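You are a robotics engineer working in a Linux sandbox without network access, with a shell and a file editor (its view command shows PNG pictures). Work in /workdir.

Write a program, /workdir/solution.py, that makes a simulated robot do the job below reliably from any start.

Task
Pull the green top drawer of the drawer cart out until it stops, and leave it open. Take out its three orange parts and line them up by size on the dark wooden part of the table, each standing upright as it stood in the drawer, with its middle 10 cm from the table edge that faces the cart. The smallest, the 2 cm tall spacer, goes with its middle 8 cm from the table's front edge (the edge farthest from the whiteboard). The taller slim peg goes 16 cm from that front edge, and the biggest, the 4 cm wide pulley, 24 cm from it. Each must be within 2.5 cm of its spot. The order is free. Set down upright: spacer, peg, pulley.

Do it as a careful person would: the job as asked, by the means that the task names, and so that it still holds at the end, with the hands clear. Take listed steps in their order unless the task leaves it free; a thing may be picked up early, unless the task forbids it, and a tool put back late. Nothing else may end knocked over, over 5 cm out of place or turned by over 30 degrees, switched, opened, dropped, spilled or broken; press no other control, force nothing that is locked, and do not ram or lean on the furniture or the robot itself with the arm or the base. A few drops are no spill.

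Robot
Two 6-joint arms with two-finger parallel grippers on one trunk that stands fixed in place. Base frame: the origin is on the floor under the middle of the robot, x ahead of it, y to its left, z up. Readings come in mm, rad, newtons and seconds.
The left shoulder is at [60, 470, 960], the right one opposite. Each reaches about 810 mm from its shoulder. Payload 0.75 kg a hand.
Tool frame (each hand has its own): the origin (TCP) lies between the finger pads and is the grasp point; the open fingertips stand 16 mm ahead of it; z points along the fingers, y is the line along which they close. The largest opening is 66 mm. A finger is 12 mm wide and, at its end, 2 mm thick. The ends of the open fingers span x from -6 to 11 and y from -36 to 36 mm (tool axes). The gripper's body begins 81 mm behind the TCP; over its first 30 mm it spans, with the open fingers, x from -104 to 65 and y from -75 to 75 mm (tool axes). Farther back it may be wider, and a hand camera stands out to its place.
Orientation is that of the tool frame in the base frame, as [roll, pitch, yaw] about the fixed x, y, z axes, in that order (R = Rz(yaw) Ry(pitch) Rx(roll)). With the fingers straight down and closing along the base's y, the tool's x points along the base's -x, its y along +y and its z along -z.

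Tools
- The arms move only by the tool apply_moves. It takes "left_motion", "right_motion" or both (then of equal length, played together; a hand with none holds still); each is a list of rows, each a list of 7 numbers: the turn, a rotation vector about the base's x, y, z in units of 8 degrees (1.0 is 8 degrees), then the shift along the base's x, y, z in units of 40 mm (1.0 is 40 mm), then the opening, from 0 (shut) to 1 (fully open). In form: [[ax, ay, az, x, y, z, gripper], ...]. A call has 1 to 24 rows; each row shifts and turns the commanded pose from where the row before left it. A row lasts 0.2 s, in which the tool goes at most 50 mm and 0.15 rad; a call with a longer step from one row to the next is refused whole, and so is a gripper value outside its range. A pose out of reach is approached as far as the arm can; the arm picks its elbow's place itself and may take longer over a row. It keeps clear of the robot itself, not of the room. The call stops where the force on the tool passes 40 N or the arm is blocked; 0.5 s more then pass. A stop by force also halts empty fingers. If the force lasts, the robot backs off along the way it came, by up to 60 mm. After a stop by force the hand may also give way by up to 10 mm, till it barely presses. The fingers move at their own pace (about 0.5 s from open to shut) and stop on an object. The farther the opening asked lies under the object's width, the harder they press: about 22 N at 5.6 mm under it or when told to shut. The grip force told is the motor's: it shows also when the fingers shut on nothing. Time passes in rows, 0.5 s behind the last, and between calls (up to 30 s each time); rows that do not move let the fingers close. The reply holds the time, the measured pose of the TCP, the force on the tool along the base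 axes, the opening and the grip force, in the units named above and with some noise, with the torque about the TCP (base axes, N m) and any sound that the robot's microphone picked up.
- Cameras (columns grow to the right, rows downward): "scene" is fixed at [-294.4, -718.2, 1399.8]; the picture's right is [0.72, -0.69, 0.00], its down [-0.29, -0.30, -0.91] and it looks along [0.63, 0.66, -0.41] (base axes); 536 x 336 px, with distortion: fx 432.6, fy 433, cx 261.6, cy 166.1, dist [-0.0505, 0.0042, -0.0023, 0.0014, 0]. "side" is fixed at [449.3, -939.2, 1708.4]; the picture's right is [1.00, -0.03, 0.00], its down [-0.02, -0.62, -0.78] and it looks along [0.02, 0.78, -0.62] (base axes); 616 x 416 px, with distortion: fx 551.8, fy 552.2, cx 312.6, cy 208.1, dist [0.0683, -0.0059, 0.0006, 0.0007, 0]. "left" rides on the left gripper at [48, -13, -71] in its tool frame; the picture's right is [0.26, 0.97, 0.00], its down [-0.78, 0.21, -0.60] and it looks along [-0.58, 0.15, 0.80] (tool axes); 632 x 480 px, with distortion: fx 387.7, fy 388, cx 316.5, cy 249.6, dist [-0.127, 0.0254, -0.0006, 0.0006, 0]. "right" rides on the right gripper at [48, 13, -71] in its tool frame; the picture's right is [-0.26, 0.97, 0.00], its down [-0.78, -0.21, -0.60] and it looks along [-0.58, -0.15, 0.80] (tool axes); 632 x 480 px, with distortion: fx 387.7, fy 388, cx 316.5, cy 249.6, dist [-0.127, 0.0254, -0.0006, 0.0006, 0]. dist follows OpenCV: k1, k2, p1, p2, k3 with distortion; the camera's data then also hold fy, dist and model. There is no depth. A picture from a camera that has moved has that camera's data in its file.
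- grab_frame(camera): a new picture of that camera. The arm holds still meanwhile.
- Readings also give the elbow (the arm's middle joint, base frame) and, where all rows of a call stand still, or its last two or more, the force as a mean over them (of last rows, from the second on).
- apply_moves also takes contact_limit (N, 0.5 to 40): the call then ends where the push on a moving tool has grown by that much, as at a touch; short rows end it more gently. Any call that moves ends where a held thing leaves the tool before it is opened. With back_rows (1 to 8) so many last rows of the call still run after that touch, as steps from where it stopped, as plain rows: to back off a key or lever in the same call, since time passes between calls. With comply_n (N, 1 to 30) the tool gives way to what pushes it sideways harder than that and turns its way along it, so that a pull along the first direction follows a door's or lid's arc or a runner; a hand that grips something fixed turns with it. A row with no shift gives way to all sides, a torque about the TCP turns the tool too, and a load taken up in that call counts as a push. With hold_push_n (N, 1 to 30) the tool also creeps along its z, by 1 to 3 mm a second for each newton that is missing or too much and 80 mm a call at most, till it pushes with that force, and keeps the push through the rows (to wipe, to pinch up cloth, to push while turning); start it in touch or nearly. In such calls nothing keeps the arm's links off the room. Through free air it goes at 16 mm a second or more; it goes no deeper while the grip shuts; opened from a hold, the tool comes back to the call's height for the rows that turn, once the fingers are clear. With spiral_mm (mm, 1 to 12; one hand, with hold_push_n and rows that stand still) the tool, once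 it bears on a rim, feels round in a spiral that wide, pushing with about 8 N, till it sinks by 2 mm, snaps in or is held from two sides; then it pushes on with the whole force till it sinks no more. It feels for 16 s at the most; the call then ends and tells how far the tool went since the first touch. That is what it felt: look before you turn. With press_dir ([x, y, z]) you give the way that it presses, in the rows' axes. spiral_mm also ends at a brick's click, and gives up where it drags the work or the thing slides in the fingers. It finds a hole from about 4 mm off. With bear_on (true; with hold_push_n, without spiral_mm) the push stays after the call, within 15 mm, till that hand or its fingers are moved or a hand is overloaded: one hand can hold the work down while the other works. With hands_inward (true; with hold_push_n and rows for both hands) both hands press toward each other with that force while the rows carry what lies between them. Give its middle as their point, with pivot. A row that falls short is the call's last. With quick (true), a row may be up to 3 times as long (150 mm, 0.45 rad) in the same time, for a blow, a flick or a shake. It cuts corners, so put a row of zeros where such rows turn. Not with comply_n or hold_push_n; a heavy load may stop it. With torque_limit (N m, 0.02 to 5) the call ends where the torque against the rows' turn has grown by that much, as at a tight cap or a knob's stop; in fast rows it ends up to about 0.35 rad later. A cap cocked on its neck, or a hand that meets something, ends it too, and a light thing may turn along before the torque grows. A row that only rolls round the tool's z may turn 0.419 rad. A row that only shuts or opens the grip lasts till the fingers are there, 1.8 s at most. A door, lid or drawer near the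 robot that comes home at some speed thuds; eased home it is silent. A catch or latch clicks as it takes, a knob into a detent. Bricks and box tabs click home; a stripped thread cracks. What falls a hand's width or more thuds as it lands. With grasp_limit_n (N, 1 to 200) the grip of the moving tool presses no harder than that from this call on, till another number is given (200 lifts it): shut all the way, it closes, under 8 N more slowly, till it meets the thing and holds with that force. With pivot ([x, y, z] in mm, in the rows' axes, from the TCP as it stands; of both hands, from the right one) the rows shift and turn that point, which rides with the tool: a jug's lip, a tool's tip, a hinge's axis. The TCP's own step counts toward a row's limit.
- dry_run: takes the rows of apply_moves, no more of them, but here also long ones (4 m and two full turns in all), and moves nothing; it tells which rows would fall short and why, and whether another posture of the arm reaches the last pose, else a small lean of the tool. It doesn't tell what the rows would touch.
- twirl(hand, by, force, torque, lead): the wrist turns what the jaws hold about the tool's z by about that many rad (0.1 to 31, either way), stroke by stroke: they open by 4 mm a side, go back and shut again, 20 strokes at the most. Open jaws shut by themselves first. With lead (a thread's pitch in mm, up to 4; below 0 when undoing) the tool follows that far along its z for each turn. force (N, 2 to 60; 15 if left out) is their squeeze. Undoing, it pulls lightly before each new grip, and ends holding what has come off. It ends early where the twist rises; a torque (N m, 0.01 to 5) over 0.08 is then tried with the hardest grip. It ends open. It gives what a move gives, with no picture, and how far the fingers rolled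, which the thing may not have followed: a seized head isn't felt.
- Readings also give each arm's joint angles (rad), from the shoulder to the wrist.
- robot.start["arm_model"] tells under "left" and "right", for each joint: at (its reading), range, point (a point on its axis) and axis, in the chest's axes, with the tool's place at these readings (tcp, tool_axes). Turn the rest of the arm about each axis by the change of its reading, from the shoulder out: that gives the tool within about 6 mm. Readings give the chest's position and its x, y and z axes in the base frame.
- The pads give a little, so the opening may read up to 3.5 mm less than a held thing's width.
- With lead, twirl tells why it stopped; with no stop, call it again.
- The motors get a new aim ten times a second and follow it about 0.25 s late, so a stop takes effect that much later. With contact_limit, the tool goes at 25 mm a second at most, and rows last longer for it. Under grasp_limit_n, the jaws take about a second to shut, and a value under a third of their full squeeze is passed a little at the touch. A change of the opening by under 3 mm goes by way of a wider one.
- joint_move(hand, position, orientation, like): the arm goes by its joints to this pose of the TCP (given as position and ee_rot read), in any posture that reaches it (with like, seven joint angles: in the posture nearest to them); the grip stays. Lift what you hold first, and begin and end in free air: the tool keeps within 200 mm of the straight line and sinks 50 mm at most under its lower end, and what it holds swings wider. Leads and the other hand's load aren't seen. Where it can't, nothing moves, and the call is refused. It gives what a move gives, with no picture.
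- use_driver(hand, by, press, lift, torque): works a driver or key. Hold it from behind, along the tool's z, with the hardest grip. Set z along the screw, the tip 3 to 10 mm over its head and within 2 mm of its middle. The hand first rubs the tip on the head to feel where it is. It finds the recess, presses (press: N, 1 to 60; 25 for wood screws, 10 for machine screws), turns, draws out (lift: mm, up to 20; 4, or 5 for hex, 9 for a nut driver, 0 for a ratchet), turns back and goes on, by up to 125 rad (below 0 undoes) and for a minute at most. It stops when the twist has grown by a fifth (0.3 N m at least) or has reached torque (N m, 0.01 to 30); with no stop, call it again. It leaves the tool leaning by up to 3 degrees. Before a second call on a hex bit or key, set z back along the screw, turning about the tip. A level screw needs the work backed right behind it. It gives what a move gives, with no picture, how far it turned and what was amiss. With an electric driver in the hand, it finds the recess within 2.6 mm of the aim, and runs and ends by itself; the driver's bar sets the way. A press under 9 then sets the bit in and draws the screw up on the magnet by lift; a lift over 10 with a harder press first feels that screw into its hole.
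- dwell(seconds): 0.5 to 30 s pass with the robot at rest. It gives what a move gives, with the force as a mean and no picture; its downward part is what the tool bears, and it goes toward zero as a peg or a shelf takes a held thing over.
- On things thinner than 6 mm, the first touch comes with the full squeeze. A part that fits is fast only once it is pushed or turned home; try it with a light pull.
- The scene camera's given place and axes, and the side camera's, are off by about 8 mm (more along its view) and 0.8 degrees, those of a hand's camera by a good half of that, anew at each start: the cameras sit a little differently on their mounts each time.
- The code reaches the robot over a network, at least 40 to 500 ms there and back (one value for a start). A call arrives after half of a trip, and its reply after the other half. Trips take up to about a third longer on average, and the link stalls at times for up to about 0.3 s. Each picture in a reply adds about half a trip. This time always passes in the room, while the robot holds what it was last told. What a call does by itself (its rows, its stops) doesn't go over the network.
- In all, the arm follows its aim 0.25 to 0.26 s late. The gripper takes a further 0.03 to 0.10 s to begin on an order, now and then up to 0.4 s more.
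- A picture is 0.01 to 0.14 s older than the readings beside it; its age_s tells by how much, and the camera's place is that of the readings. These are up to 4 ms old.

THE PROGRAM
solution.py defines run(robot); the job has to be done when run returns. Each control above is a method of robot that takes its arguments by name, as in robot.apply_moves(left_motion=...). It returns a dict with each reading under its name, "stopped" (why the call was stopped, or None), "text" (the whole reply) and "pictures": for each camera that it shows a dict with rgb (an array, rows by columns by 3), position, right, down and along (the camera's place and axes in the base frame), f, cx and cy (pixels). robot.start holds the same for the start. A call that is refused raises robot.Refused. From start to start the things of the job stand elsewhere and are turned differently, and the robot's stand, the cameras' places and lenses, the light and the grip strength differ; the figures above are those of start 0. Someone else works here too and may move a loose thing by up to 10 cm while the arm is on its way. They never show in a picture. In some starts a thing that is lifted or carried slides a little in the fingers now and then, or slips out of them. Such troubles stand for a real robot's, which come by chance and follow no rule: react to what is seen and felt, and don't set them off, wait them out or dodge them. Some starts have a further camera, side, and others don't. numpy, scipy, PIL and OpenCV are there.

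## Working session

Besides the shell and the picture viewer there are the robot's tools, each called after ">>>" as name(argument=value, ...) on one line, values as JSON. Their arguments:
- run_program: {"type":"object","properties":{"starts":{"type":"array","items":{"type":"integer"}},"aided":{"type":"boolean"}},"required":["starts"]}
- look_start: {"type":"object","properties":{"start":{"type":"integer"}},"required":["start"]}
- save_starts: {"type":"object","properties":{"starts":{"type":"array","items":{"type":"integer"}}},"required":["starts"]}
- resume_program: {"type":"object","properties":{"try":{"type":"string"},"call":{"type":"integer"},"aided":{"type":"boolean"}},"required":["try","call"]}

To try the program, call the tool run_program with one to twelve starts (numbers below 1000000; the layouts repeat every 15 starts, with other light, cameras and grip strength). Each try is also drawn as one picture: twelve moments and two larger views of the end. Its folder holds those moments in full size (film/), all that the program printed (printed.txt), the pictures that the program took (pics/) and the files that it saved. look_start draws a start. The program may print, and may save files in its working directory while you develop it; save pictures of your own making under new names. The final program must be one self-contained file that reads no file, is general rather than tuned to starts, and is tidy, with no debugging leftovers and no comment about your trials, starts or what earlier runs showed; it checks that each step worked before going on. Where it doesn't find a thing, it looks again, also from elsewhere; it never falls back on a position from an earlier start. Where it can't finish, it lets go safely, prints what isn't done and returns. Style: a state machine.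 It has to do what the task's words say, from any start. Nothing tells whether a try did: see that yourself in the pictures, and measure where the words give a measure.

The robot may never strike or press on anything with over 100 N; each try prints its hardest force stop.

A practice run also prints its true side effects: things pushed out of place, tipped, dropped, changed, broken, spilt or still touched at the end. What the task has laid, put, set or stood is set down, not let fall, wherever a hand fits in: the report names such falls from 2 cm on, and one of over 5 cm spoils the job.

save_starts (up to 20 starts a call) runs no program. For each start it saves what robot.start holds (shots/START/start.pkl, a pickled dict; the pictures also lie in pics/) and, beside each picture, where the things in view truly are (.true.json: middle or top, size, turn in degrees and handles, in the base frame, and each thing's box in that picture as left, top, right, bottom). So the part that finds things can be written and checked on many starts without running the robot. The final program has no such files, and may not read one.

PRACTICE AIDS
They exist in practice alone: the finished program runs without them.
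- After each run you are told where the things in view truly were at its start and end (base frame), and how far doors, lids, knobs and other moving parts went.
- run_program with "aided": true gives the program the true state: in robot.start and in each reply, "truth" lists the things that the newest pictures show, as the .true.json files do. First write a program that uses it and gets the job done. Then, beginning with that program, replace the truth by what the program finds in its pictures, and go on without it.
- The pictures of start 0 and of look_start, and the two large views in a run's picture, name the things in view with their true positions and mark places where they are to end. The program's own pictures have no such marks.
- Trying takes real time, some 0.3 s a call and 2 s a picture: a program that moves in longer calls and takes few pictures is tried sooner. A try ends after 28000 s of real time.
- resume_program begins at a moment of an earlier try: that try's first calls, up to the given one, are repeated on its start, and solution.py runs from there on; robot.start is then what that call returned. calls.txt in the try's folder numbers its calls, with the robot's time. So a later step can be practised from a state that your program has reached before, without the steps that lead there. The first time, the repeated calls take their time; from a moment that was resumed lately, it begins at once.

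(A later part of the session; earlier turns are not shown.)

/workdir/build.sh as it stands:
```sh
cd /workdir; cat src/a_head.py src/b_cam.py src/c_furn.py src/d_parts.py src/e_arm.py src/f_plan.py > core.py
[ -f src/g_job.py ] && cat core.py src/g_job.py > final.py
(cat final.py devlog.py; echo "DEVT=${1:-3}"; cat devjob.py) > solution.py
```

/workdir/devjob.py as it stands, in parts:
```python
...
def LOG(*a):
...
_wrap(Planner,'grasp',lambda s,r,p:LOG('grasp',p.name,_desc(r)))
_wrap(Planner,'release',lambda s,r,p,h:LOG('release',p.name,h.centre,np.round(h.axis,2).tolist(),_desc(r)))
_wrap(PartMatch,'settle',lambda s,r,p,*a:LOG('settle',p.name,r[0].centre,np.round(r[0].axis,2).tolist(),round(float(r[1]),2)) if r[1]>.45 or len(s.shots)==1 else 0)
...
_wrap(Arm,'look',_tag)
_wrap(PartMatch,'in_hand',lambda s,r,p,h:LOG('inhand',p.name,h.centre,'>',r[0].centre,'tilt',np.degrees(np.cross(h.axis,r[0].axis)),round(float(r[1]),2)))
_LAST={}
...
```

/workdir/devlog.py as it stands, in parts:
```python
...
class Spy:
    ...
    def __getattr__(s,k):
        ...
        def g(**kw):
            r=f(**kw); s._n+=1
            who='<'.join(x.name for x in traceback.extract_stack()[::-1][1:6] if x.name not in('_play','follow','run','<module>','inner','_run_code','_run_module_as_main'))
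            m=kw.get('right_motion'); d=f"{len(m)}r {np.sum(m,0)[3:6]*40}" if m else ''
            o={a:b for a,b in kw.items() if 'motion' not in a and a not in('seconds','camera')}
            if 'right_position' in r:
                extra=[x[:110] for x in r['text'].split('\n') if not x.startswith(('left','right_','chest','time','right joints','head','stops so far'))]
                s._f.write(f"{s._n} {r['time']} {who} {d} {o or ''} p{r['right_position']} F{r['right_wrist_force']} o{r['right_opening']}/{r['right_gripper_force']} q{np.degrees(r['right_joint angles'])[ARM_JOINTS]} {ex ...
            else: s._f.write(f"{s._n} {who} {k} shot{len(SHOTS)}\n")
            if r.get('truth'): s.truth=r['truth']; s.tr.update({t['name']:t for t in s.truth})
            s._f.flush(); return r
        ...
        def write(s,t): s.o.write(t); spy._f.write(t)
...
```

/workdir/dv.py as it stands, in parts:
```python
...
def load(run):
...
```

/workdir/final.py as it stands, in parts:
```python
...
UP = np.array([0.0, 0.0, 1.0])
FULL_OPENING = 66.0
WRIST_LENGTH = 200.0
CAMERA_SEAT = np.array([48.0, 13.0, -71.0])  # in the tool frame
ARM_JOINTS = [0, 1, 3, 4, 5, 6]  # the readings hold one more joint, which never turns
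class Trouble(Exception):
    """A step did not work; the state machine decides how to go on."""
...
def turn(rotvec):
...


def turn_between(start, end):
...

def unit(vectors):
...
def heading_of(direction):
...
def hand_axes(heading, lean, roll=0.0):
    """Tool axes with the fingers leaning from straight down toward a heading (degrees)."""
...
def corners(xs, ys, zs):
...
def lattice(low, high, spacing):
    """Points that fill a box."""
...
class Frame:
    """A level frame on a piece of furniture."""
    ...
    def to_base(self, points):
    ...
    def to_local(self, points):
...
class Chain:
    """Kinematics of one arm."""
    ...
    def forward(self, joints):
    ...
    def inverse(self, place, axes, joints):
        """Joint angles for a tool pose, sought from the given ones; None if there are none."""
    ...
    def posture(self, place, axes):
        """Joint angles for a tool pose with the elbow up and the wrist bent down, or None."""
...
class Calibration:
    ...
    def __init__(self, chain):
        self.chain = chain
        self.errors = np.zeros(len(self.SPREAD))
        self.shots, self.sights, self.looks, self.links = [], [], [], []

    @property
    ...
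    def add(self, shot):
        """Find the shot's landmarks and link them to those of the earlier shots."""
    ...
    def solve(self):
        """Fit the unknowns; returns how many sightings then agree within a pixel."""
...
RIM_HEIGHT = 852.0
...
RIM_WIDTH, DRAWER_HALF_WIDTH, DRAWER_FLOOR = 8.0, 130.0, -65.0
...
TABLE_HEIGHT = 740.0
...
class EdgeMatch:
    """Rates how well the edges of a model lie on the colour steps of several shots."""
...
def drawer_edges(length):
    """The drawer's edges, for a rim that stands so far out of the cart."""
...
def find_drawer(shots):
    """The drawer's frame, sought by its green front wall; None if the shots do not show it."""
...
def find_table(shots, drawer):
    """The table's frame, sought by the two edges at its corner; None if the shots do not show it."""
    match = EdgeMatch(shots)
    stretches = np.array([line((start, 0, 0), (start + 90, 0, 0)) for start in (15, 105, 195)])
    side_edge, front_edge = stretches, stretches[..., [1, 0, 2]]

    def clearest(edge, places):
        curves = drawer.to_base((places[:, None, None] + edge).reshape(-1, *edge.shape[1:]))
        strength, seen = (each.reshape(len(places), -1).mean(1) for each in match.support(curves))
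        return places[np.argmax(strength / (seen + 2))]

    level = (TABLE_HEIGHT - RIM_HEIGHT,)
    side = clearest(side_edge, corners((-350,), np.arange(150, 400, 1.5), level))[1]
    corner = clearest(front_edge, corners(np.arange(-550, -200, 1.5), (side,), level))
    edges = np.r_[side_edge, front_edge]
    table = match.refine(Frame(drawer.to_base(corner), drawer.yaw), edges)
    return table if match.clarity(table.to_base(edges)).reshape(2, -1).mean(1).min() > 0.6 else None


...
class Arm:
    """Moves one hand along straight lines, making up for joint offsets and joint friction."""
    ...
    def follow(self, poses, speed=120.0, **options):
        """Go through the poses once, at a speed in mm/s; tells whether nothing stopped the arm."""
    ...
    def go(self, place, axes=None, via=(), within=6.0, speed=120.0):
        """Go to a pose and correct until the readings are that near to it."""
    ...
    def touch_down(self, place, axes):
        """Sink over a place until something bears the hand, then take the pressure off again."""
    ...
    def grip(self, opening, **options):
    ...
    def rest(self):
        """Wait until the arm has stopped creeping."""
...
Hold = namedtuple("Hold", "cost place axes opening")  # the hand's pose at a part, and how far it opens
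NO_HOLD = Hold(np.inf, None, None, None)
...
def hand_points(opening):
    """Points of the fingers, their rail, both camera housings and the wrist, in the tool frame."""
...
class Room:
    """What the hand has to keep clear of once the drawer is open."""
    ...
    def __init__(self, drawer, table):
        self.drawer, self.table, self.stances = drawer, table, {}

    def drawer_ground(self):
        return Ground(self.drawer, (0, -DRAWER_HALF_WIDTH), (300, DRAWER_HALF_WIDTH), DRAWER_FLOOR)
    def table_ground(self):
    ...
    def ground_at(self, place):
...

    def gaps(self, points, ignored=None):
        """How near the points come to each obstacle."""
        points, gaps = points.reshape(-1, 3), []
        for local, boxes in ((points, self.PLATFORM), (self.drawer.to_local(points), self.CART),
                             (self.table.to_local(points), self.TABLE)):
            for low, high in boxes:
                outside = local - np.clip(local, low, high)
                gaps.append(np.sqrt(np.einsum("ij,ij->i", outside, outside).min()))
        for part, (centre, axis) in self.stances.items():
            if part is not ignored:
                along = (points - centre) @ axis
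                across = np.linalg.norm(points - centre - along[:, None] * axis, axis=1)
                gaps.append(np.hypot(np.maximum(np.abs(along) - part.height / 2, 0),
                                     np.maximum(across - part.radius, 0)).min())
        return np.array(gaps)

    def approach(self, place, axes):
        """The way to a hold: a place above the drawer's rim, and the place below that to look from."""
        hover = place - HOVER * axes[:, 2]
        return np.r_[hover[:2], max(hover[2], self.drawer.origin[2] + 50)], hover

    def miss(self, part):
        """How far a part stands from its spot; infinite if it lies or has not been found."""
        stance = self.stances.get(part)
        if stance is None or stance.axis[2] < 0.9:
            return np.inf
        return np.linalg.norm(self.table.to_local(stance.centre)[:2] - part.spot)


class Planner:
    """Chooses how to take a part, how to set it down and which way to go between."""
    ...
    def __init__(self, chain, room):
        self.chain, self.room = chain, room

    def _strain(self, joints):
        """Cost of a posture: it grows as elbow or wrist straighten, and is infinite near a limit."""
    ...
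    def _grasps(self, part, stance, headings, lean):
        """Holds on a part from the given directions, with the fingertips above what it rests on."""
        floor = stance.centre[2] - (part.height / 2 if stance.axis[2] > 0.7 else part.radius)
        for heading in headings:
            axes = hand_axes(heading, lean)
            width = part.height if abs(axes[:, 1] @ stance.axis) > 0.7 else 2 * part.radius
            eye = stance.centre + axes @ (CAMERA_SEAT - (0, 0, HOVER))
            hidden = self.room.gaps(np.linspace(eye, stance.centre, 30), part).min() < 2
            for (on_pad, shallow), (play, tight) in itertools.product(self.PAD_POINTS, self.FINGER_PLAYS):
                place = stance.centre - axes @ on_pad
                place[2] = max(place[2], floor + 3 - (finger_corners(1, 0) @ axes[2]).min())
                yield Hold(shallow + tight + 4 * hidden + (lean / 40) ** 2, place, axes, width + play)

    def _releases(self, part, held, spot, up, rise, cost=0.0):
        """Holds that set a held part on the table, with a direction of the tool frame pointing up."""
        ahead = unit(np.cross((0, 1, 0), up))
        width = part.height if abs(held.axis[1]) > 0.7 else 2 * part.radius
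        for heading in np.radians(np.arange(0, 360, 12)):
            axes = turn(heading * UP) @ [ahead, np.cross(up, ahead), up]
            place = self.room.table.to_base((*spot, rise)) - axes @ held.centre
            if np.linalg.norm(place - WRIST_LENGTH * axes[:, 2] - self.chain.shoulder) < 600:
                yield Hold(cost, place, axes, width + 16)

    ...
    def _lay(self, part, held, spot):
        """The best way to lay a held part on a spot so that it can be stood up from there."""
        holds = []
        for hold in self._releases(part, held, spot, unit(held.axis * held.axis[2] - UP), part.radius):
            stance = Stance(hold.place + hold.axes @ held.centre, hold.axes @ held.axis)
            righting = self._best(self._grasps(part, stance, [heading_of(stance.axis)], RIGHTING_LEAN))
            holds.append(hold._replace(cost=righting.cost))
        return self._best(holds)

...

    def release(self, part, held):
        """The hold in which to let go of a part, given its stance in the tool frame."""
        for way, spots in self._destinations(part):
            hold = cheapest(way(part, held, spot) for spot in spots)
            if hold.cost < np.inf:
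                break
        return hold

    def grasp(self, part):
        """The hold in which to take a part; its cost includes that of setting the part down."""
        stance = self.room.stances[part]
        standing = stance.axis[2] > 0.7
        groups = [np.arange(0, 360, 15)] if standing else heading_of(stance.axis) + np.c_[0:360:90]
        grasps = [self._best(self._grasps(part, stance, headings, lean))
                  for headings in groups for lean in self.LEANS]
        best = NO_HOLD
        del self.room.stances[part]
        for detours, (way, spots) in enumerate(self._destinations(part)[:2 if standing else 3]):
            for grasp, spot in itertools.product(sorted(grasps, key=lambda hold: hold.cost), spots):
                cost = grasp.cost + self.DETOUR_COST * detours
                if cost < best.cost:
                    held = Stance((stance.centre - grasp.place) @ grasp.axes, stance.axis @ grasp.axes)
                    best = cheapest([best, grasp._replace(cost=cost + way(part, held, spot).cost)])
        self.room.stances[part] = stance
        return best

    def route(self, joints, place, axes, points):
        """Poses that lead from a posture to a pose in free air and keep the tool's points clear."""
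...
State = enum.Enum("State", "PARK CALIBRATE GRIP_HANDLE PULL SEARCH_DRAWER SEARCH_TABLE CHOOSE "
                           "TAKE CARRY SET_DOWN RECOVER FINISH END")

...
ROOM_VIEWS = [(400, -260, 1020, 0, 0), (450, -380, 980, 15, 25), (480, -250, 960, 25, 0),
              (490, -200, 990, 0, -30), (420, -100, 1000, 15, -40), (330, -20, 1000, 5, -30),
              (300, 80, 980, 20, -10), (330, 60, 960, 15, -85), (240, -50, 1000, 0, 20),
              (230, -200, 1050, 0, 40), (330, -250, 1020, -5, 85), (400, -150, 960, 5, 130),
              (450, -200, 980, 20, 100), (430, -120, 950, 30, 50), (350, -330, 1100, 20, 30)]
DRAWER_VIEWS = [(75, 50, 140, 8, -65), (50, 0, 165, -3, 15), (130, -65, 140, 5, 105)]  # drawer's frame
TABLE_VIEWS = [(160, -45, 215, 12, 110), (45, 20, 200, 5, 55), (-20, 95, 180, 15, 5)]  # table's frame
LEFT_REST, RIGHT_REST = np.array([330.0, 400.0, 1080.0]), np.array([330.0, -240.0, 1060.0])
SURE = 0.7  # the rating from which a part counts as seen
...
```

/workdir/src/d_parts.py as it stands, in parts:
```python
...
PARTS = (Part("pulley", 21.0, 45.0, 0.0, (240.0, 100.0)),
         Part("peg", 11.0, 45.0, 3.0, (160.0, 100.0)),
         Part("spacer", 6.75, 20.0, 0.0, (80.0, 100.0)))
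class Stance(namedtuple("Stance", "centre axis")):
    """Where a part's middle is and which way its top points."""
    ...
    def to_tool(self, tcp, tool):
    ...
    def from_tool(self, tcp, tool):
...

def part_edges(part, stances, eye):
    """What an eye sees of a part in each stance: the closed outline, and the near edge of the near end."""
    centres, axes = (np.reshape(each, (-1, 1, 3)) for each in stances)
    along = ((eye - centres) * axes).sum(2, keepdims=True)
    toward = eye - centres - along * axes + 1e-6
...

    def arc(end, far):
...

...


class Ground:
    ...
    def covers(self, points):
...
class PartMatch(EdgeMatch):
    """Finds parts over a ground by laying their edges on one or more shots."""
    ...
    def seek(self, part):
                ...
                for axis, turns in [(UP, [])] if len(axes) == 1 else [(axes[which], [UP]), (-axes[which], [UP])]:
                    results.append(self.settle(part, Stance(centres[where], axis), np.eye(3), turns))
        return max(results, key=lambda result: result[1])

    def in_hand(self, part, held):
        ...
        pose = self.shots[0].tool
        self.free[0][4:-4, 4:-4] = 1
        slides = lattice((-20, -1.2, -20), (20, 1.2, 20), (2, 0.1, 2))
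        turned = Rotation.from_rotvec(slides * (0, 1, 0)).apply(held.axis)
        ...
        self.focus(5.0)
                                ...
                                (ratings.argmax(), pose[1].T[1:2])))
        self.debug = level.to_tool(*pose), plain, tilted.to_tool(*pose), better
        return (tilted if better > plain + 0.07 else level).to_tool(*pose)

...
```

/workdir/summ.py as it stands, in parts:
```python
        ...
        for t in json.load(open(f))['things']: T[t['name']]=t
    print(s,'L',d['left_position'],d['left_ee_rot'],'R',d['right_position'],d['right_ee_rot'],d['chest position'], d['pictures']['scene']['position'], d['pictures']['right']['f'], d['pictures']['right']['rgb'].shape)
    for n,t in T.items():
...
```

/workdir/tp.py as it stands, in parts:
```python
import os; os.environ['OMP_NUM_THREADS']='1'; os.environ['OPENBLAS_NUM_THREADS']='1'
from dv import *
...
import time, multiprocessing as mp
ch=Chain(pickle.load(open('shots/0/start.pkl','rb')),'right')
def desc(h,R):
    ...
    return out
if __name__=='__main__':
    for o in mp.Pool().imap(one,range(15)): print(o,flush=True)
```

View /workdir/v/a.png

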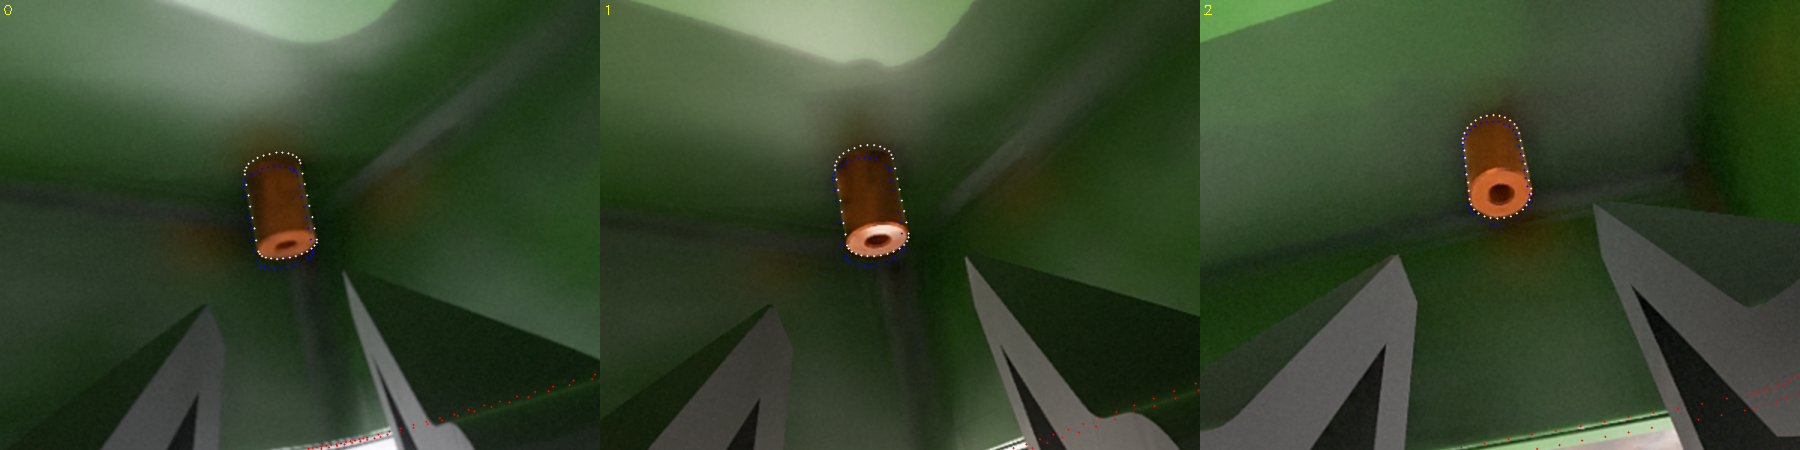

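```bash
cd /workdir && python3 - <<'E'
def sub(p,*pairs):
    s=open(p).read()
    for a,b in pairs:
        assert a in s,(p,a); s=s.replace(a,b)
    open(p,'w').write(s)
sub('src/d_parts.py',('''                    results.append(self.settle(part, Stance(centres[where], axis), np.eye(3), turns))
''','''                    stance, rating = self.settle(part, Stance(centres[where], axis), np.eye(3), turns)
                    afloat = stance.centre[2] - centres[where, 2]
                    results.append((stance._replace(centre=stance.centre - afloat / 2 * UP),
                                    rating - 0.03 * max(abs(afloat) - 4, 0)))
'''),("        self.debug = level.to_tool(*pose), plain, tilted.to_tool(*pose), better\n",""),("plain + 0.07","plain + 0.08"),
("        self.free[0][4:-4, 4:-4] = 1\n","        self.free = [np.pad(np.ones_like(self.free[0][4:-4, 4:-4]), 4)]\n"))
sub('src/c_furn.py',('''    level = (TABLE_HEIGHT - RIM_HEIGHT,)
    side = clearest(side_edge, corners((-350,), np.arange(150, 400, 1.5), level))[1]
    corner = clearest(front_edge, corners(np.arange(-550, -200, 1.5), (side,), level))
''','''    robot, level = -drawer.origin[0], (TABLE_HEIGHT - RIM_HEIGHT,)
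    side = clearest(side_edge, corners((robot + 330,), np.arange(150, 400, 1.5), level))[1]
    corner = clearest(front_edge, corners(robot + np.arange(200, 480, 1.5), (side,), level))
'''))
sub('src/f_plan.py',("stance is None or stance.axis[2] < 0.9","stance is None or not stance.standing"),
("if stance.axis[2] > 0.7 else part.radius","if stance.standing else part.radius"),
("Stance(hold.place + hold.axes @ held.centre, hold.axes @ held.axis)","held.from_tool(hold.place, hold.axes)"),
("        standing = stance.axis[2] > 0.7\n",""),("if standing else heading_of","if stance.standing else heading_of"),("if standing else 3","if stance.standing else 3"),
("Stance((stance.centre - grasp.place) @ grasp.axes, stance.axis @ grasp.axes)","stance.to_tool(grasp.place, grasp.axes)"),
('''        for heading in np.radians(np.arange(0, 360, 12)):
''','''        centre = self.room.table.to_base((*spot, rise))
        if self.room.part_gaps(centre[None]).min() < np.hypot(part.radius, part.height / 2):
            return
        for heading in np.radians(np.arange(0, 360, 12)):
'''),("place = self.room.table.to_base((*spot, rise)) - axes","place = centre - axes"),
('''        for part, (centre, axis) in self.stances.items():
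''','''        return np.r_[gaps, self.part_gaps(points, ignored)]

    def part_gaps(self, points, ignored=None):
        gaps = [np.inf]
        for part, (centre, axis) in self.stances.items():
'''))
s=open('src/g_job.py').read()
s=s[:s.index('SURE = ')]+'''SURE, LIKELY = 0.85, 0.7  # ratings from which a part counts as found, and as seen where it is expected
ON_SPOT = 12.0  # how far from its spot a part may stand, as measured
MOST_RECOVERIES, MOST_TAKES = 14, 22


class Job:
    """The state machine: each state has a method of its name, which returns the next state."""

    def __init__(self, robot):
        self.robot, self.arm = robot, Arm(robot, "right")
        self.room = self.planner = None
        self.drawer_stop = None  # the drawer's frame once it has been pulled to its stop
        self.part = self.hold = self.held = None  # the part at hand, the next hold, its stance in the hand
        self.visits = Counter()

    def run(self):
        state = State.PARK
        while state is not State.END:
            self.visits[state] += 1
            try:
                state = getattr(self, state.name.lower())()
            except (Trouble, self.robot.Refused) as trouble:
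                print(f"{state.name}: {trouble}")
                if state is State.WITHDRAW:
                    state = State.REPORT
                elif self.visits[State.RECOVER] >= MOST_RECOVERIES or self.visits[State.CALIBRATE] > 4:
                    state = State.WITHDRAW
                else:
                    state = State.RECOVER

    # ---- helpers

    def _view_pose(self, place, lean, heading):
        """The hand's pose for a view: another one after each recovery, and always within reach."""
        swerve = (0, 1, -1)[self.visits[State.RECOVER] % 3]
        place = place + swerve * np.array([-15.0, 15.0, 0.0])
        bearing = self.arm.chain.bearing(place)
        axes = hand_axes(bearing, lean, heading + 12 * swerve - bearing)
        reach = place - WRIST_LENGTH * axes[:, 2] - self.arm.chain.shoulder
        return place - unit(reach) * max(np.linalg.norm(reach) - 575, 0), axes

    def _travel(self, place, axes):
        points = hand_points(round(self.arm.opening))
        if self.held:
            points = np.r_[points, part_edges(self.part, self.held, np.array([0, 1e3, 0]))[0][0]]
        joints = self.arm.joints + self.arm.calibration.joint_offsets
        self.arm.go(place, axes, via=self.planner.route(joints, place, axes, points), within=12)

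    def _look_from(self, frame, views):
        self.arm.grip(FULL_OPENING)
        shots = []
        for *place, lean, heading in views:
            self._travel(*self._view_pose(frame.to_base(place), lean, heading))
            shots.append(self.arm.look())
        return shots

    def _find(self, parts, match):
        """Note where the shots show the parts; tells whether they show any."""
        found = False
        for part in parts:
            stance, rating = match.seek(part)
            if rating >= SURE:
                self.room.stances[part], found = stance, True
                match.blank(part, stance)
        return found

    def _close_up(self, shot, stance):
        """A match on a shot of the part at hand, with the other parts left out."""
        match = PartMatch([shot], self.room.ground_at(stance.centre))
        for part, known in self.room.stances.items():
            if part is not self.part:
                match.blank(part, known)
        return match

    def _confirm(self, match, stance):
        """The stance of the part at hand, corrected across the line of sight."""
        sight = unit(stance.centre - match.shots[0].place)
        across = unit(np.cross(sight, match.shots[0].axes[:, 1]))
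        stance, rating = match.settle(self.part, stance, [across, np.cross(across, sight)], [])
        if rating < LIKELY:
            raise Trouble(f"the {self.part.name} is not where it is expected")
        return stance

    def _others_moved(self, match, stance):
        match.blank(self.part, stance)
        return self._find([part for part in PARTS if part is not self.part], match)

    def _holding(self):
        self.arm.rest()
        return self.held is not None and self.arm.opening > self.part.radius

    def _back_out(self):
        """Rise above the drawer's rim: straight up with a part, else with the fingers loosened."""
        tcp, tool = self.arm.pose()
        if self._holding():
            self.arm.go(np.r_[tcp[:2], max(tcp[2], self.room.travel_height)], within=15, speed=60)
            return
        self.held = None
        self.arm.grip(max(self.arm.asked_opening, min(self.arm.opening + 8, FULL_OPENING)))
        if self.room and tcp[2] < self.room.travel_height - 10:
            top, hover = self.room.approach(tcp, tool)
            straddling = self.room.part_gaps(tcp[None]).min() < 10 or self.drawer_stop is None
            via = [(hover, tool)] if straddling else []
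            self.arm.go(top if straddling else np.r_[tcp[:2], top[2]], via=via, within=15, speed=60)

    # ---- states

    def park(self):
        Arm(self.robot, "left").go(LEFT_REST, within=30)
        return State.CALIBRATE

    def calibrate(self):
        calibration = self.arm.calibration
        calibration.forget_shots()
        self.arm.grip(FULL_OPENING)
        for number, (*place, lean, heading) in enumerate(ROOM_VIEWS):
            pose = self._view_pose(np.array(place), lean, heading)
            if self.room and number == 0:
                self._travel(*pose)
            self.arm.go(*pose, within=15)
            calibration.add(self.arm.look())
        if calibration.solve() < 300:
            raise Trouble("the pictures share too few landmarks")
        drawer = find_drawer(calibration.shots)
        table = drawer and find_table(calibration.shots, drawer)
        if not table:
            raise Trouble("the pictures do not show the green drawer and the table's corner")
        self.room = Room(drawer, table)
        self.planner = Planner(self.arm.chain, self.room)
        return State.GRIP_HANDLE

    def grip_handle(self):
        """Pinch the handle between a finger in front of it and one behind the drawer's wall."""
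        arm, room = self.arm, self.room

        def pinch(back):
            return room.drawer.origin + axes @ (0, 17.5, -2 - back)

        for lean in (28, 32, 36, 40):
            axes = hand_axes(np.degrees(room.drawer.yaw), lean, 90)
            joints = arm.chain.posture(pinch(0), axes)
            if joints is not None and joints[2] > 0.7:
                break
        self._travel(pinch(90), axes)
        arm.go(pinch(70), axes, within=4)
        match = EdgeMatch(arm.calibration.shots[:5] + [arm.look()] * 3)
        room.drawer = match.refine(room.drawer, drawer_edges(0))
        arm.grip(46)
        arm.go(pinch(35), axes, within=2, speed=50)
        arm.go(pinch(0), axes, within=1.5, speed=30)
        arm.grip(0)
        if not 19 < arm.opening < 33:
            raise Trouble("the fingers have not caught the handle")
        return State.PULL

    def pull(self):
        """Pull gently until the drawer twice in a row does not come any farther."""
        arm, drawer = self.arm, self.room.drawer
        start, axes = arm.pose()
        outward, travel, stalls = -drawer.axes[:, 0], 0.0, 0
        arm.follow([(start + 10 * outward, axes)], 20)
        while stalls < 2:
            before = travel
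            arm.follow([(start + (travel + 50) * outward, axes)], 15, contact_limit=7 + 3 * stalls)
            travel = (arm.pose()[0] - start) @ outward
            stalls = stalls + 1 if travel < before + 2 else 0
            self.room.drawer = Frame(drawer.origin + travel * outward, drawer.yaw)
            if arm.opening < 15 or travel > 330:
                raise Trouble("the handle has left the fingers")
        arm.grip(46)
        arm.go(arm.pose()[0] - 70 * axes[:, 2], axes)
        self.drawer_stop = self.room.drawer
        return State.SEARCH_DRAWER

    def search_drawer(self):
        room, edges = self.room, drawer_edges(250)
        shots = self._look_from(room.drawer, DRAWER_VIEWS)
        match = EdgeMatch(shots)
        room.drawer = match.refine(room.drawer, edges)
        front = match.clarity(room.drawer.to_base(drawer_edges(0))).mean()
        self.debug = front, self.drawer_stop.to_local(room.drawer.origin)
        if front < 0.3 or self.drawer_stop.to_local(room.drawer.origin)[0] > 7:
            self.drawer_stop = None
            raise Trouble("the drawer is not at its stop")
        ground = room.drawer_ground()
        room.forget(ground)
        self._find(PARTS, PartMatch(shots, ground))
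        in_drawer = [part for part, stance in room.stances.items() if ground.covers(stance.centre)]
        return State.CHOOSE if in_drawer and len(room.stances) == len(PARTS) else State.SEARCH_TABLE

    def search_table(self):
        room, ground = self.room, self.room.table_ground()
        match = PartMatch(self._look_from(room.table, TABLE_VIEWS), ground)
        room.forget(ground)
        self._find([part for part in PARTS if part not in room.stances], match)
        return State.CHOOSE

    def choose(self):
        """Choose the next part: the biggest that can be taken with ease, else the easiest."""
        waiting = [part for part in PARTS if self.room.miss(part) > ON_SPOT]
        if not waiting or self.visits[State.TAKE] >= MOST_TAKES:
            return State.WITHDRAW
        self.hold = NO_HOLD
        for part in waiting:
            if part in self.room.stances and self.hold.cost > 12:
                hold = self.planner.grasp(part)
                if hold.cost < self.hold.cost:
                    self.part, self.hold = part, hold
        if self.hold is NO_HOLD:
            raise Trouble("cannot find or reach the " + " and the ".join(part.name for part in waiting))
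        return State.TAKE

    def take(self):
        arm, room, part = self.arm, self.room, self.part
        _, place, axes, opening = self.hold
        top, hover = room.approach(place, axes)
        self._travel(top, axes)
        arm.grip(opening)
        arm.go(hover, axes, within=4, speed=70)
        match = self._close_up(arm.look(), room.stances[part])
        stance = self._confirm(match, room.stances[part])
        shift = stance.centre - room.stances[part].centre
        if np.linalg.norm(shift) > min(4 + self.visits[State.RECOVER], 8) or self._others_moved(match, stance):
            raise Trouble("a part has moved")
        arm.go(place + shift - 20 * axes[:, 2], axes, within=2.5, speed=40)
        arm.go(place + shift, axes, within=1.5, speed=30)
        arm.grip(0)
        if abs(arm.opening + 1.5 - grip_width(part, stance.axis @ axes)) > 4:
            raise Trouble(f"the fingers have not caught the {part.name}")
        held = stance.to_tool(*arm.pose())
        self.held = held._replace(centre=held.centre * (1, 0, 1))
        del room.stances[part]
        arm.go(np.r_[place[:2] + shift[:2], room.travel_height], axes, within=12, speed=70)
        return State.CARRY

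    def carry(self):
        """Bring the part over its place, and look how it sits in the fingers by then."""
        self.hold = self.planner.release(self.part, self.held)
        top, hover = self.room.approach(self.hold.place, self.hold.axes)
        self._travel(top, self.hold.axes)
        self.arm.go(hover, self.hold.axes, speed=80)
        if not self._holding():
            raise Trouble(f"the {self.part.name} has left the fingers")
        shot = self.arm.look()
        self.held = PartMatch([shot], self.room.table_ground()).in_hand(self.part, self.held)
        stance = self.held.from_tool(*shot.tool)
        self._others_moved(self._close_up(shot, stance), stance)
        self.hold = self.planner.release(self.part, self.held, self.hold.axes)
        return State.SET_DOWN

    def set_down(self):
        arm, room = self.arm, self.room
        _, place, axes, opening = self.hold
        top, hover = room.approach(place, axes)
        tcp, tool = arm.pose()
        if np.linalg.norm(hover - tcp) > 30 or np.linalg.norm(turn_between(tool, axes)) > 0.35:
            self._back_out()
            self._travel(top, axes)
            arm.go(hover, axes, speed=80)
        arm.go(place + 18 * UP, axes, within=4, speed=50)
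        arm.touch_down(place, axes)
        if not self._holding():
            raise Trouble(f"the {self.part.name} has left the fingers")
        room.stances[self.part] = self.held.from_tool(*arm.pose()).at_rest(self.part, room.table.origin[2])
        self.held = None
        arm.grip(opening)
        arm.go(hover, axes, speed=50)
        stance = room.stances[self.part]
        room.stances[self.part] = self._confirm(self._close_up(arm.look(), stance), stance)
        arm.go(top, axes, within=12)
        return State.SEARCH_DRAWER if room.miss(self.part) <= ON_SPOT else State.SEARCH_TABLE

    def recover(self):
        self._back_out()
        if self.held:
            return State.CARRY
        if self.drawer_stop is None:
            return State.CALIBRATE
        self.room.stances.clear()
        return State.SEARCH_DRAWER

    def withdraw(self):
        """Put a part that is still held down in the drawer, and take the hand clear."""
        self._back_out()
        if self.held:
            room, axes = self.room, hand_axes(0, 0)
            places = room.drawer.to_base(lattice((80, -50, DRAWER_FLOOR + 25), (160, 50, DRAWER_FLOOR + 25), 20))
            place = max(places, key=lambda each: room.gaps(each + hand_points(FULL_OPENING) @ axes.T).min())
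            self._travel(room.approach(place, axes)[0], axes)
            self.arm.touch_down(place, axes)
            self.held = None
            self._back_out()
        if self.room:
            self._travel(RIGHT_REST, hand_axes(0, 0))
        return State.REPORT

    def report(self):
        undone = [] if self.drawer_stop else ["the drawer is not pulled out to its stop"]
        undone += [f"the {part.name} is not seen standing on its spot" for part in PARTS
                   if not self.room or self.room.miss(part) > ON_SPOT]
        print("Not done: " + "; ".join(undone) + "." if undone else "Done.")
        return State.END


def run(robot):
    Job(robot).run()
'''
s=s.replace("RECOVER FINISH END","RECOVER WITHDRAW REPORT END")
open('src/g_job.py','w').write(s)
sub('src/b_cam.py',('''        self.shots, self.sights, self.looks, self.links = [], [], [], []
''','''        self.forget_shots()

    def forget_shots(self):
        self.shots, self.sights, self.looks, self.links = [], [], [], []
'''))
sub('src/d_parts.py',('''

def part_edges(''','''
    def at_rest(self, part, level):
        """The stance into which the part settles when it is let go on a level."""
        if self.standing:
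            return Stance(np.r_[(self.centre - part.height / 2 * self.axis)[:2], level + part.height / 2], UP)
        return Stance(np.r_[self.centre[:2], level + part.radius], unit(self.axis * (1, 1, 0)))


def grip_width(part, axis):
    """How wide a part is between the fingers, given its axis in the tool frame."""
    return part.height if abs(axis[1]) > 0.7 else 2 * part.radius


def part_edges('''))
sub('src/f_plan.py',("width = part.height if abs(axes[:, 1] @ stance.axis) > 0.7 else 2 * part.radius","width = grip_width(part, stance.axis @ axes)"),
("        width = part.height if abs(held.axis[1]) > 0.7 else 2 * part.radius\n",""),
("yield Hold(cost, place, axes, width + 16)","swing = 0.0 if self.favoured is None else np.linalg.norm(turn_between(self.favoured, axes))\n                yield Hold(cost + 2 * swing, place, axes, grip_width(part, held.axis) + 16)"),
("        self.chain, self.room = chain, room\n","        self.chain, self.room = chain, room\n        self.favoured = None  # tool axes that a release should keep near to\n"),
('''    def release(self, part, held):
        """The hold in which to let go of a part, given its stance in the tool frame."""
''','''    def release(self, part, held, favoured=None):
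        """The hold in which to let go of a part, given its stance in the tool frame."""
        self.favoured = favoured
'''),('''                break
        return hold
''','''                return hold
        raise Trouble(f"there is no way to set the {part.name} down")
'''),("        stance = self.room.stances[part]\n","        stance, self.favoured = self.room.stances[part], None\n"),
("max(hover[2], self.drawer.origin[2] + 50)","max(hover[2], self.travel_height)"),
("        self.drawer, self.table, self.stances = drawer, table, {}\n","        self.drawer, self.table, self.stances = drawer, table, {}\n        self.travel_height = drawer.origin[2] + 50\n"),
('''    def gaps(self, points''','''    def forget(self, ground):
        self.stances = {part: stance for part, stance in self.stances.items() if not ground.covers(stance.centre)}

    def gaps(self, points'''))
sub('devjob.py',("lambda s,r,p,h:LOG('release'","lambda s,r,p,h,*a:LOG('release'"),("'>',r[0].centre,'tilt',np.degrees(np.cross(h.axis,r[0].axis)),round(float(r[1]),2)))","'>',r.centre,'tilt',np.degrees(np.cross(h.axis,r.axis)),0))\n_wrap(Job,'search_drawer',lambda s,r:LOG('front',getattr(s,'debug',0)))"))
import inspect; open('ed.py','w').write('''def sub(p,*pairs):
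    s=open(p).read()
    for a,b in pairs:
        assert a in s,(p,a); s=s.replace(a,b)
    open(p,'w').write(s)
''')
E
sh build.sh 5
cat > fake.py <<'E'
# kinematic stand-in: tests planner, routes and state logic without the simulator
import os; os.environ['OMP_NUM_THREADS']='1'; os.environ['OPENBLAS_NUM_THREADS']='1'
import pickle,sys,io,contextlib,time,multiprocessing as mp
import final; from final import *
np.set_printoptions(suppress=True,linewidth=200,precision=0)
ST=pickle.load(open('shots/0/start.pkl','rb')); CH=Chain(ST,'right')
class Rob:
    class Refused(Exception): pass
    def __init__(s,W): s.start=ST; s.W=W; s.q=np.array(ST['right_joint angles'])[ARM_JOINTS]; s.o=66; s.h=None; s.gap=99; s.cmd=CH.forward(s.q)
    def rep(s,st=None):
        p,R=CH.forward(s.q); return {'right_position':p,'right_ee_rot':Rotation.from_matrix(R).as_euler('xyz'),'right_joint angles':np.insert(s.q,2,0),'right_opening':s.o,'right_wrist_force':[0,0,0],'stopped':st}
    def dwell(s,seconds): return s.rep()
    def apply_moves(s,right_motion,**k):
        W=s.W
        for r in right_motion:
            r=np.array(r); s.cmd=p,R=s.cmd[0]+r[3:6]*40,turn(np.radians(r[:3]*8))@s.cmd[1]
            if s.h:
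                pt,h=s.h; x=h.from_tool(p,R); lv=W.ground_at(x.centre).floor[0,2]; low=x.centre[2]-abs(x.axis[2])*pt.height/2-np.hypot(*x.axis[:2])*pt.radius; p=p+UP*max(lv-low,0)
            q=CH.inverse(p,R,s.q)
            if q is None or q[2]<.27: s.cmd=CH.forward(s.q); return s.rep('short')
            s.q=q
            if r[6]==0 and s.o>0 and not s.h:
                s.o=0
                for pt,x in list(W.stances.items()):
                    h=x.to_tool(p,R)
                    if np.linalg.norm(h.centre)<24: s.h=pt,h; s.o=grip_width(pt,h.axis)-1; del W.stances[pt]; break
            elif r[6]>0:
                if s.h: W.stances[pt]=h.from_tool(p,R).at_rest(pt,lv); s.h=None
                s.o=r[6]*66
            if s.o<66 or 1:
                g=W.gaps(p+hand_points(round(s.o))@R.T); s.gap=min(s.gap,g.min())
        return s.rep()
def scene(seed,mode):
    rng=np.random.default_rng(seed); cx,cy=[(815,-250),(865,-250),(815,-200),(815,-300),(815,-250)][seed%5]
    W=Room(Frame([cx-393,cy,852],0),Frame([cx-542,cy+180,740],0)); k=seed//5%3
    def put(p,fr,lo,hi,lv,lying):
        while 1:
            a=turn(UP*rng.uniform(0,6.28))[0] if lying else UP; ext=np.abs(a[:2])*p.height/2+np.sqrt(1-a[:2]**2)*p.radius
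            c=fr.to_base([*rng.uniform(np.array(lo)+ext,np.array(hi)-ext),lv+(p.radius if lying else p.height/2)])
            if W.part_gaps(c[None]).min()>np.hypot(p.radius,p.height/2*lying)+4: W.stances[p]=Stance(c,a); return f"{p.name} {fr.to_local(c)[:2]} {heading_of(a):.0f}"
    d=''
    for i,p in enumerate(PARTS):
        if mode=='moved': d+=put(p,W.drawer,(10,-123),(215,123),-65,0)+' '
        elif i<k: W.stances[p]=Stance(W.table.to_base([*p.spot,p.height/2]),UP)
        elif i>k: put(p,W.drawer,(25,-115 if i==1 else 45),(110 if i==1 else 85,20 if i==1 else 105),-65,0)
    if mode=='ldrawer': d=put(PARTS[k],W.drawer,(8,-123),(230,123),-65,1)
    if mode=='ltable': d=put(PARTS[k],W.table,(30,10),(300,190),0,1)
    return W,f"{cx},{cy} "+d
def one(a):
    W,d=scene(*a); r=Rob(W); J=Job(r); J.room=Room(W.drawer,W.table); J.planner=Planner(J.arm.chain,J.room); J.drawer_stop=W.drawer; J.arm.FRICTION_LAG=np.zeros(6)
    class PM:
        def __init__(s,shots,g=None): s.g=g; s.shots=shots; s.b=set()
        def seek(s,p): return (W.stances[p],1) if p in W.stances and s.g.covers(W.stances[p].centre) and p not in s.b else (None,0)
        def blank(s,p,x): s.b.add(p)
        def settle(s,p,x,*a): return W.stances[p],1
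        def in_hand(s,p,h): return r.h[1]
        def refine(s,f,e): return f
        def clarity(s,c): return np.ones(2)
    final.PartMatch=final.EdgeMatch=PM
    class S: pass
    def look():
        s=S(); s.tool=p,R=J.arm.pose(); s.place=p+R@CAMERA_SEAT; s.axes=R; return s
    J.arm.look=look; J.park=lambda:State.SEARCH_DRAWER; final.MOST_RECOVERIES=2; final.MOST_TAKES=8; o=io.StringIO(); t=time.time()
    with contextlib.redirect_stdout(o): J.run()
    L=list(dict.fromkeys(o.getvalue().strip().split('\n')))
    return L==['Done.'],f"{a[0]} {d} takes{J.visits[State.TAKE]} gap{r.gap:.0f} {time.time()-t:.0f}s "+' / '.join(l[:48] for l in L)
if __name__=='__main__':
    n=0
    for ok,o in mp.Pool().imap(one,[(s,sys.argv[1]) for s in range(int(sys.argv[2]),int(sys.argv[3]))]):
        n+=ok
        if not ok or len(sys.argv)>4: print(o[:230],flush=True)
    print(n,'clean')
E
timeout 570 python3 fake.py moved 0 12 v 2>&1 | tail -20
```

```text
0 815,-250 pulley [135. -47.] 0 peg [  28. -108.] 0 spacer [172.  96.] 0  takes2 gap8 23s CHOOSE: cannot find or reach the peg / Not done: the peg is not seen standing on its sp
1 865,-250 pulley [114.  92.] 0 peg [ 47. 100.] 0 spacer [ 76. -18.] 0  takes3 gap5 18s Done.
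2 815,-200 pulley [ 74. -41.] 0 peg [170. -91.] 0 spacer [132.  53.] 0  takes3 gap7 28s Done.
3 815,-300 pulley [ 45. -54.] 0 peg [168.  18.] 0 spacer [ 35. -16.] 0  takes3 gap7 22s Done.
4 815,-250 pulley [185.   2.] 0 peg [200. -94.] 0 spacer [133. -29.] 0  takes3 gap7 18s Done.
5 815,-250 pulley [162.  63.] 0 peg [115. -48.] 0 spacer [ 27. -27.] 0  takes3 gap7 18s Done.
6 865,-250 pulley [119. -32.] 0 peg [202.  30.] 0 spacer [147. -88.] 0  takes3 gap8 17s Done.
7 815,-200 pulley [133.  81.] 0 peg [163. -62.] 0 spacer [74. 87.] 0  takes3 gap8 11s Done.
8 815,-300 pulley [84. 99.] 0 peg [180. -24.] 0 spacer [101. -30.] 0  takes3 gap8 13s Done.
9 815,-250 pulley [173. -43.] 0 peg [131.  62.] 0 spacer [154.  97.] 0  takes3 gap8 21s Done.
10 815,-250 pulley [187. -60.] 0 peg [115. -82.] 0 spacer [149.  79.] 0  takes3 gap8 20s Done.
11 865,-250 pulley [52. -0.] 0 peg [ 131. -106.] 0 spacer [ 45. 100.] 0  takes3 gap6 16s Done.
11 clean
```

```bash
cd /workdir && ls && cat build.sh && cat devjob.py && cat devlog.py && wc -l src/*.py
```

```text
an.py
base.py
build.sh
cal0.py
core.py
crop.py
d1
devjob.py
devlog.py
dv.py
ed.py
fake.py
final.py
final_v1.py
layouts.py
mont.py
pics
runs
sfm.py
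shots
solution.py
src
start0
summ.py
t1.py
t10.py
t2.py
t3.py
t4.py
t5.py
t6.py
t7.py
t8.py
t9.py
th.py
tp.py
ts.py
v
vis.py
vs.py
cd /workdir; cat src/a_head.py src/b_cam.py src/c_furn.py src/d_parts.py src/e_arm.py src/f_plan.py > core.py
[ -f src/g_job.py ] && cat core.py src/g_job.py > final.py
(cat final.py devlog.py; echo "DEVT=${1:-3}"; cat devjob.py) > solution.py

MOST_TROUBLES=min(MOST_TROUBLES,DEVT)
def LOG(*a):
    JOB.robot._f.write('# '+' '.join(str(x) for x in a)+'\n')
def _wrap(cls,name,post):
    f=getattr(cls,name)
    def g(self,*a,**k):
        r=f(self,*a,**k); post(self,r,*a); return r
    setattr(cls,name,g)
def _desc(h):
    if h.cost==np.inf: return 'NONE'
    y=h.axes[:,1]; return f"c{h.cost:.1f} h{np.degrees(np.arctan2(-y[0],y[1])):.0f} l{np.degrees(np.arcsin(-h.axes[2,0])):.0f} o{h.opening:.0f} {h.place}"
def _setjob(self,r,*a):
    global JOB; JOB=self
_wrap(Job,'__init__',_setjob)
for _s in State:
    if hasattr(Job,_s.name.lower()): _wrap(Job,_s.name.lower(),lambda s,r:LOG('->',r.name,'tcp',s.arm.pose()[0],*(['D',s.room.drawer.origin,round(np.degrees(s.room.drawer.yaw),2),'T',s.room.table.origin,round(np.degrees(s.room.table.yaw),2)] if s.room and r.name in('CHOOSE','GRIP_HANDLE','PULL') else [])))
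_wrap(Planner,'grasp',lambda s,r,p:LOG('grasp',p.name,_desc(r)))
_wrap(Planner,'release',lambda s,r,p,h,*a:LOG('release',p.name,h.centre,np.round(h.axis,2).tolist(),_desc(r)))
_wrap(PartMatch,'settle',lambda s,r,p,*a:LOG('settle',p.name,r[0].centre,np.round(r[0].axis,2).tolist(),round(float(r[1]),2)) if r[1]>.45 or len(s.shots)==1 else 0)
_wrap(Arm,'grip',lambda s,r,*a:LOG('grip',a,'tcp',s.pose()[0]))
def _tag(s,r):
    j=JOB; r.truth['ctx']=dict(who=[x.name for x in traceback.extract_stack() if x.name.upper() in State.__members__][-1],D=j.room and (j.room.drawer.origin,j.room.drawer.yaw),T=j.room and (j.room.table.origin,j.room.table.yaw),part=j.part and j.part.name,held=j.held and tuple(j.held),stances=j.room and {p.name:tuple(v) for p,v in j.room.stances.items()})
_wrap(Arm,'look',_tag)
_wrap(PartMatch,'in_hand',lambda s,r,p,h:LOG('inhand',p.name,h.centre,'>',r.centre,'tilt',np.degrees(np.cross(h.axis,r.axis)),0))
_wrap(Job,'search_drawer',lambda s,r:LOG('front',getattr(s,'debug',0)))
_LAST={}
def _tr(s,r):
    for k in ('long printed spacer','solid printed peg','printed pulley'):
        t=r.truth.get(k)
        if t and _LAST.get(k)!=(t['centre'],t.get('tilt')):
            _LAST[k]=(t['centre'],t.get('tilt')); LOG('TRUE',k.split()[-1],*_LAST[k],'shot',len(SHOTS)-1)
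_wrap(Arm,'look',_tr)

import pickle, sys, traceback
np.set_printoptions(suppress=True,linewidth=200,precision=1)
SHOTS=[]
class Spy:
    def __init__(s,r): s._r=r; s._f=open('spy.txt','w'); s._n=0; s.truth=r.start.get('truth'); s.tr={}
    def __getattr__(s,k):
        f=getattr(s._r,k)
        if k in('start','Refused'): return f
        def g(**kw):
            r=f(**kw); s._n+=1
            who='<'.join(x.name for x in traceback.extract_stack()[::-1][1:6] if x.name not in('_play','follow','run','<module>','inner','_run_code','_run_module_as_main'))
            m=kw.get('right_motion'); d=f"{len(m)}r {np.sum(m,0)[3:6]*40}" if m else ''
            o={a:b for a,b in kw.items() if 'motion' not in a and a not in('seconds','camera')}
            if 'right_position' in r:
                extra=[x[:110] for x in r['text'].split('\n') if not x.startswith(('left','right_','chest','time','right joints','head','stops so far'))]
                s._f.write(f"{s._n} {r['time']} {who} {d} {o or ''} p{r['right_position']} F{r['right_wrist_force']} o{r['right_opening']}/{r['right_gripper_force']} q{np.degrees(r['right_joint angles'])[ARM_JOINTS]} {extra or ''}\n")
            else: s._f.write(f"{s._n} {who} {k} shot{len(SHOTS)}\n")
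            if r.get('truth'): s.truth=r['truth']; s.tr.update({t['name']:t for t in s.truth})
            s._f.flush(); return r
        return g
_look=Arm.look
def look2(self,*a,**k):
    s=_look(self,*a,**k); s.call=self.robot._n; s.truth=dict(self.robot.tr); SHOTS.append(s); return s
Arm.look=look2
inner=run
def run(robot):
    spy=Spy(robot)
    class Tee:
        def __init__(s,o): s.o=o
        def write(s,t): s.o.write(t); spy._f.write(t)
        def flush(s): s.o.flush()
    old=sys.stdout; sys.stdout=Tee(old)
    try: inner(spy)
    finally:
        sys.stdout=old; spy._f.flush()
        keep='rgb joints opening focal lens distortion place axes read_place read_axes tool call truth'.split()
        pickle.dump([{k:getattr(s,k) for k in keep} for s in SHOTS],open('shots.pkl','wb'))
  139 src/a_head.py
  163 src/b_cam.py
  129 src/c_furn.py
  169 src/d_parts.py
  105 src/e_arm.py
  212 src/f_plan.py
  320 src/g_job.py
 1237 total
```

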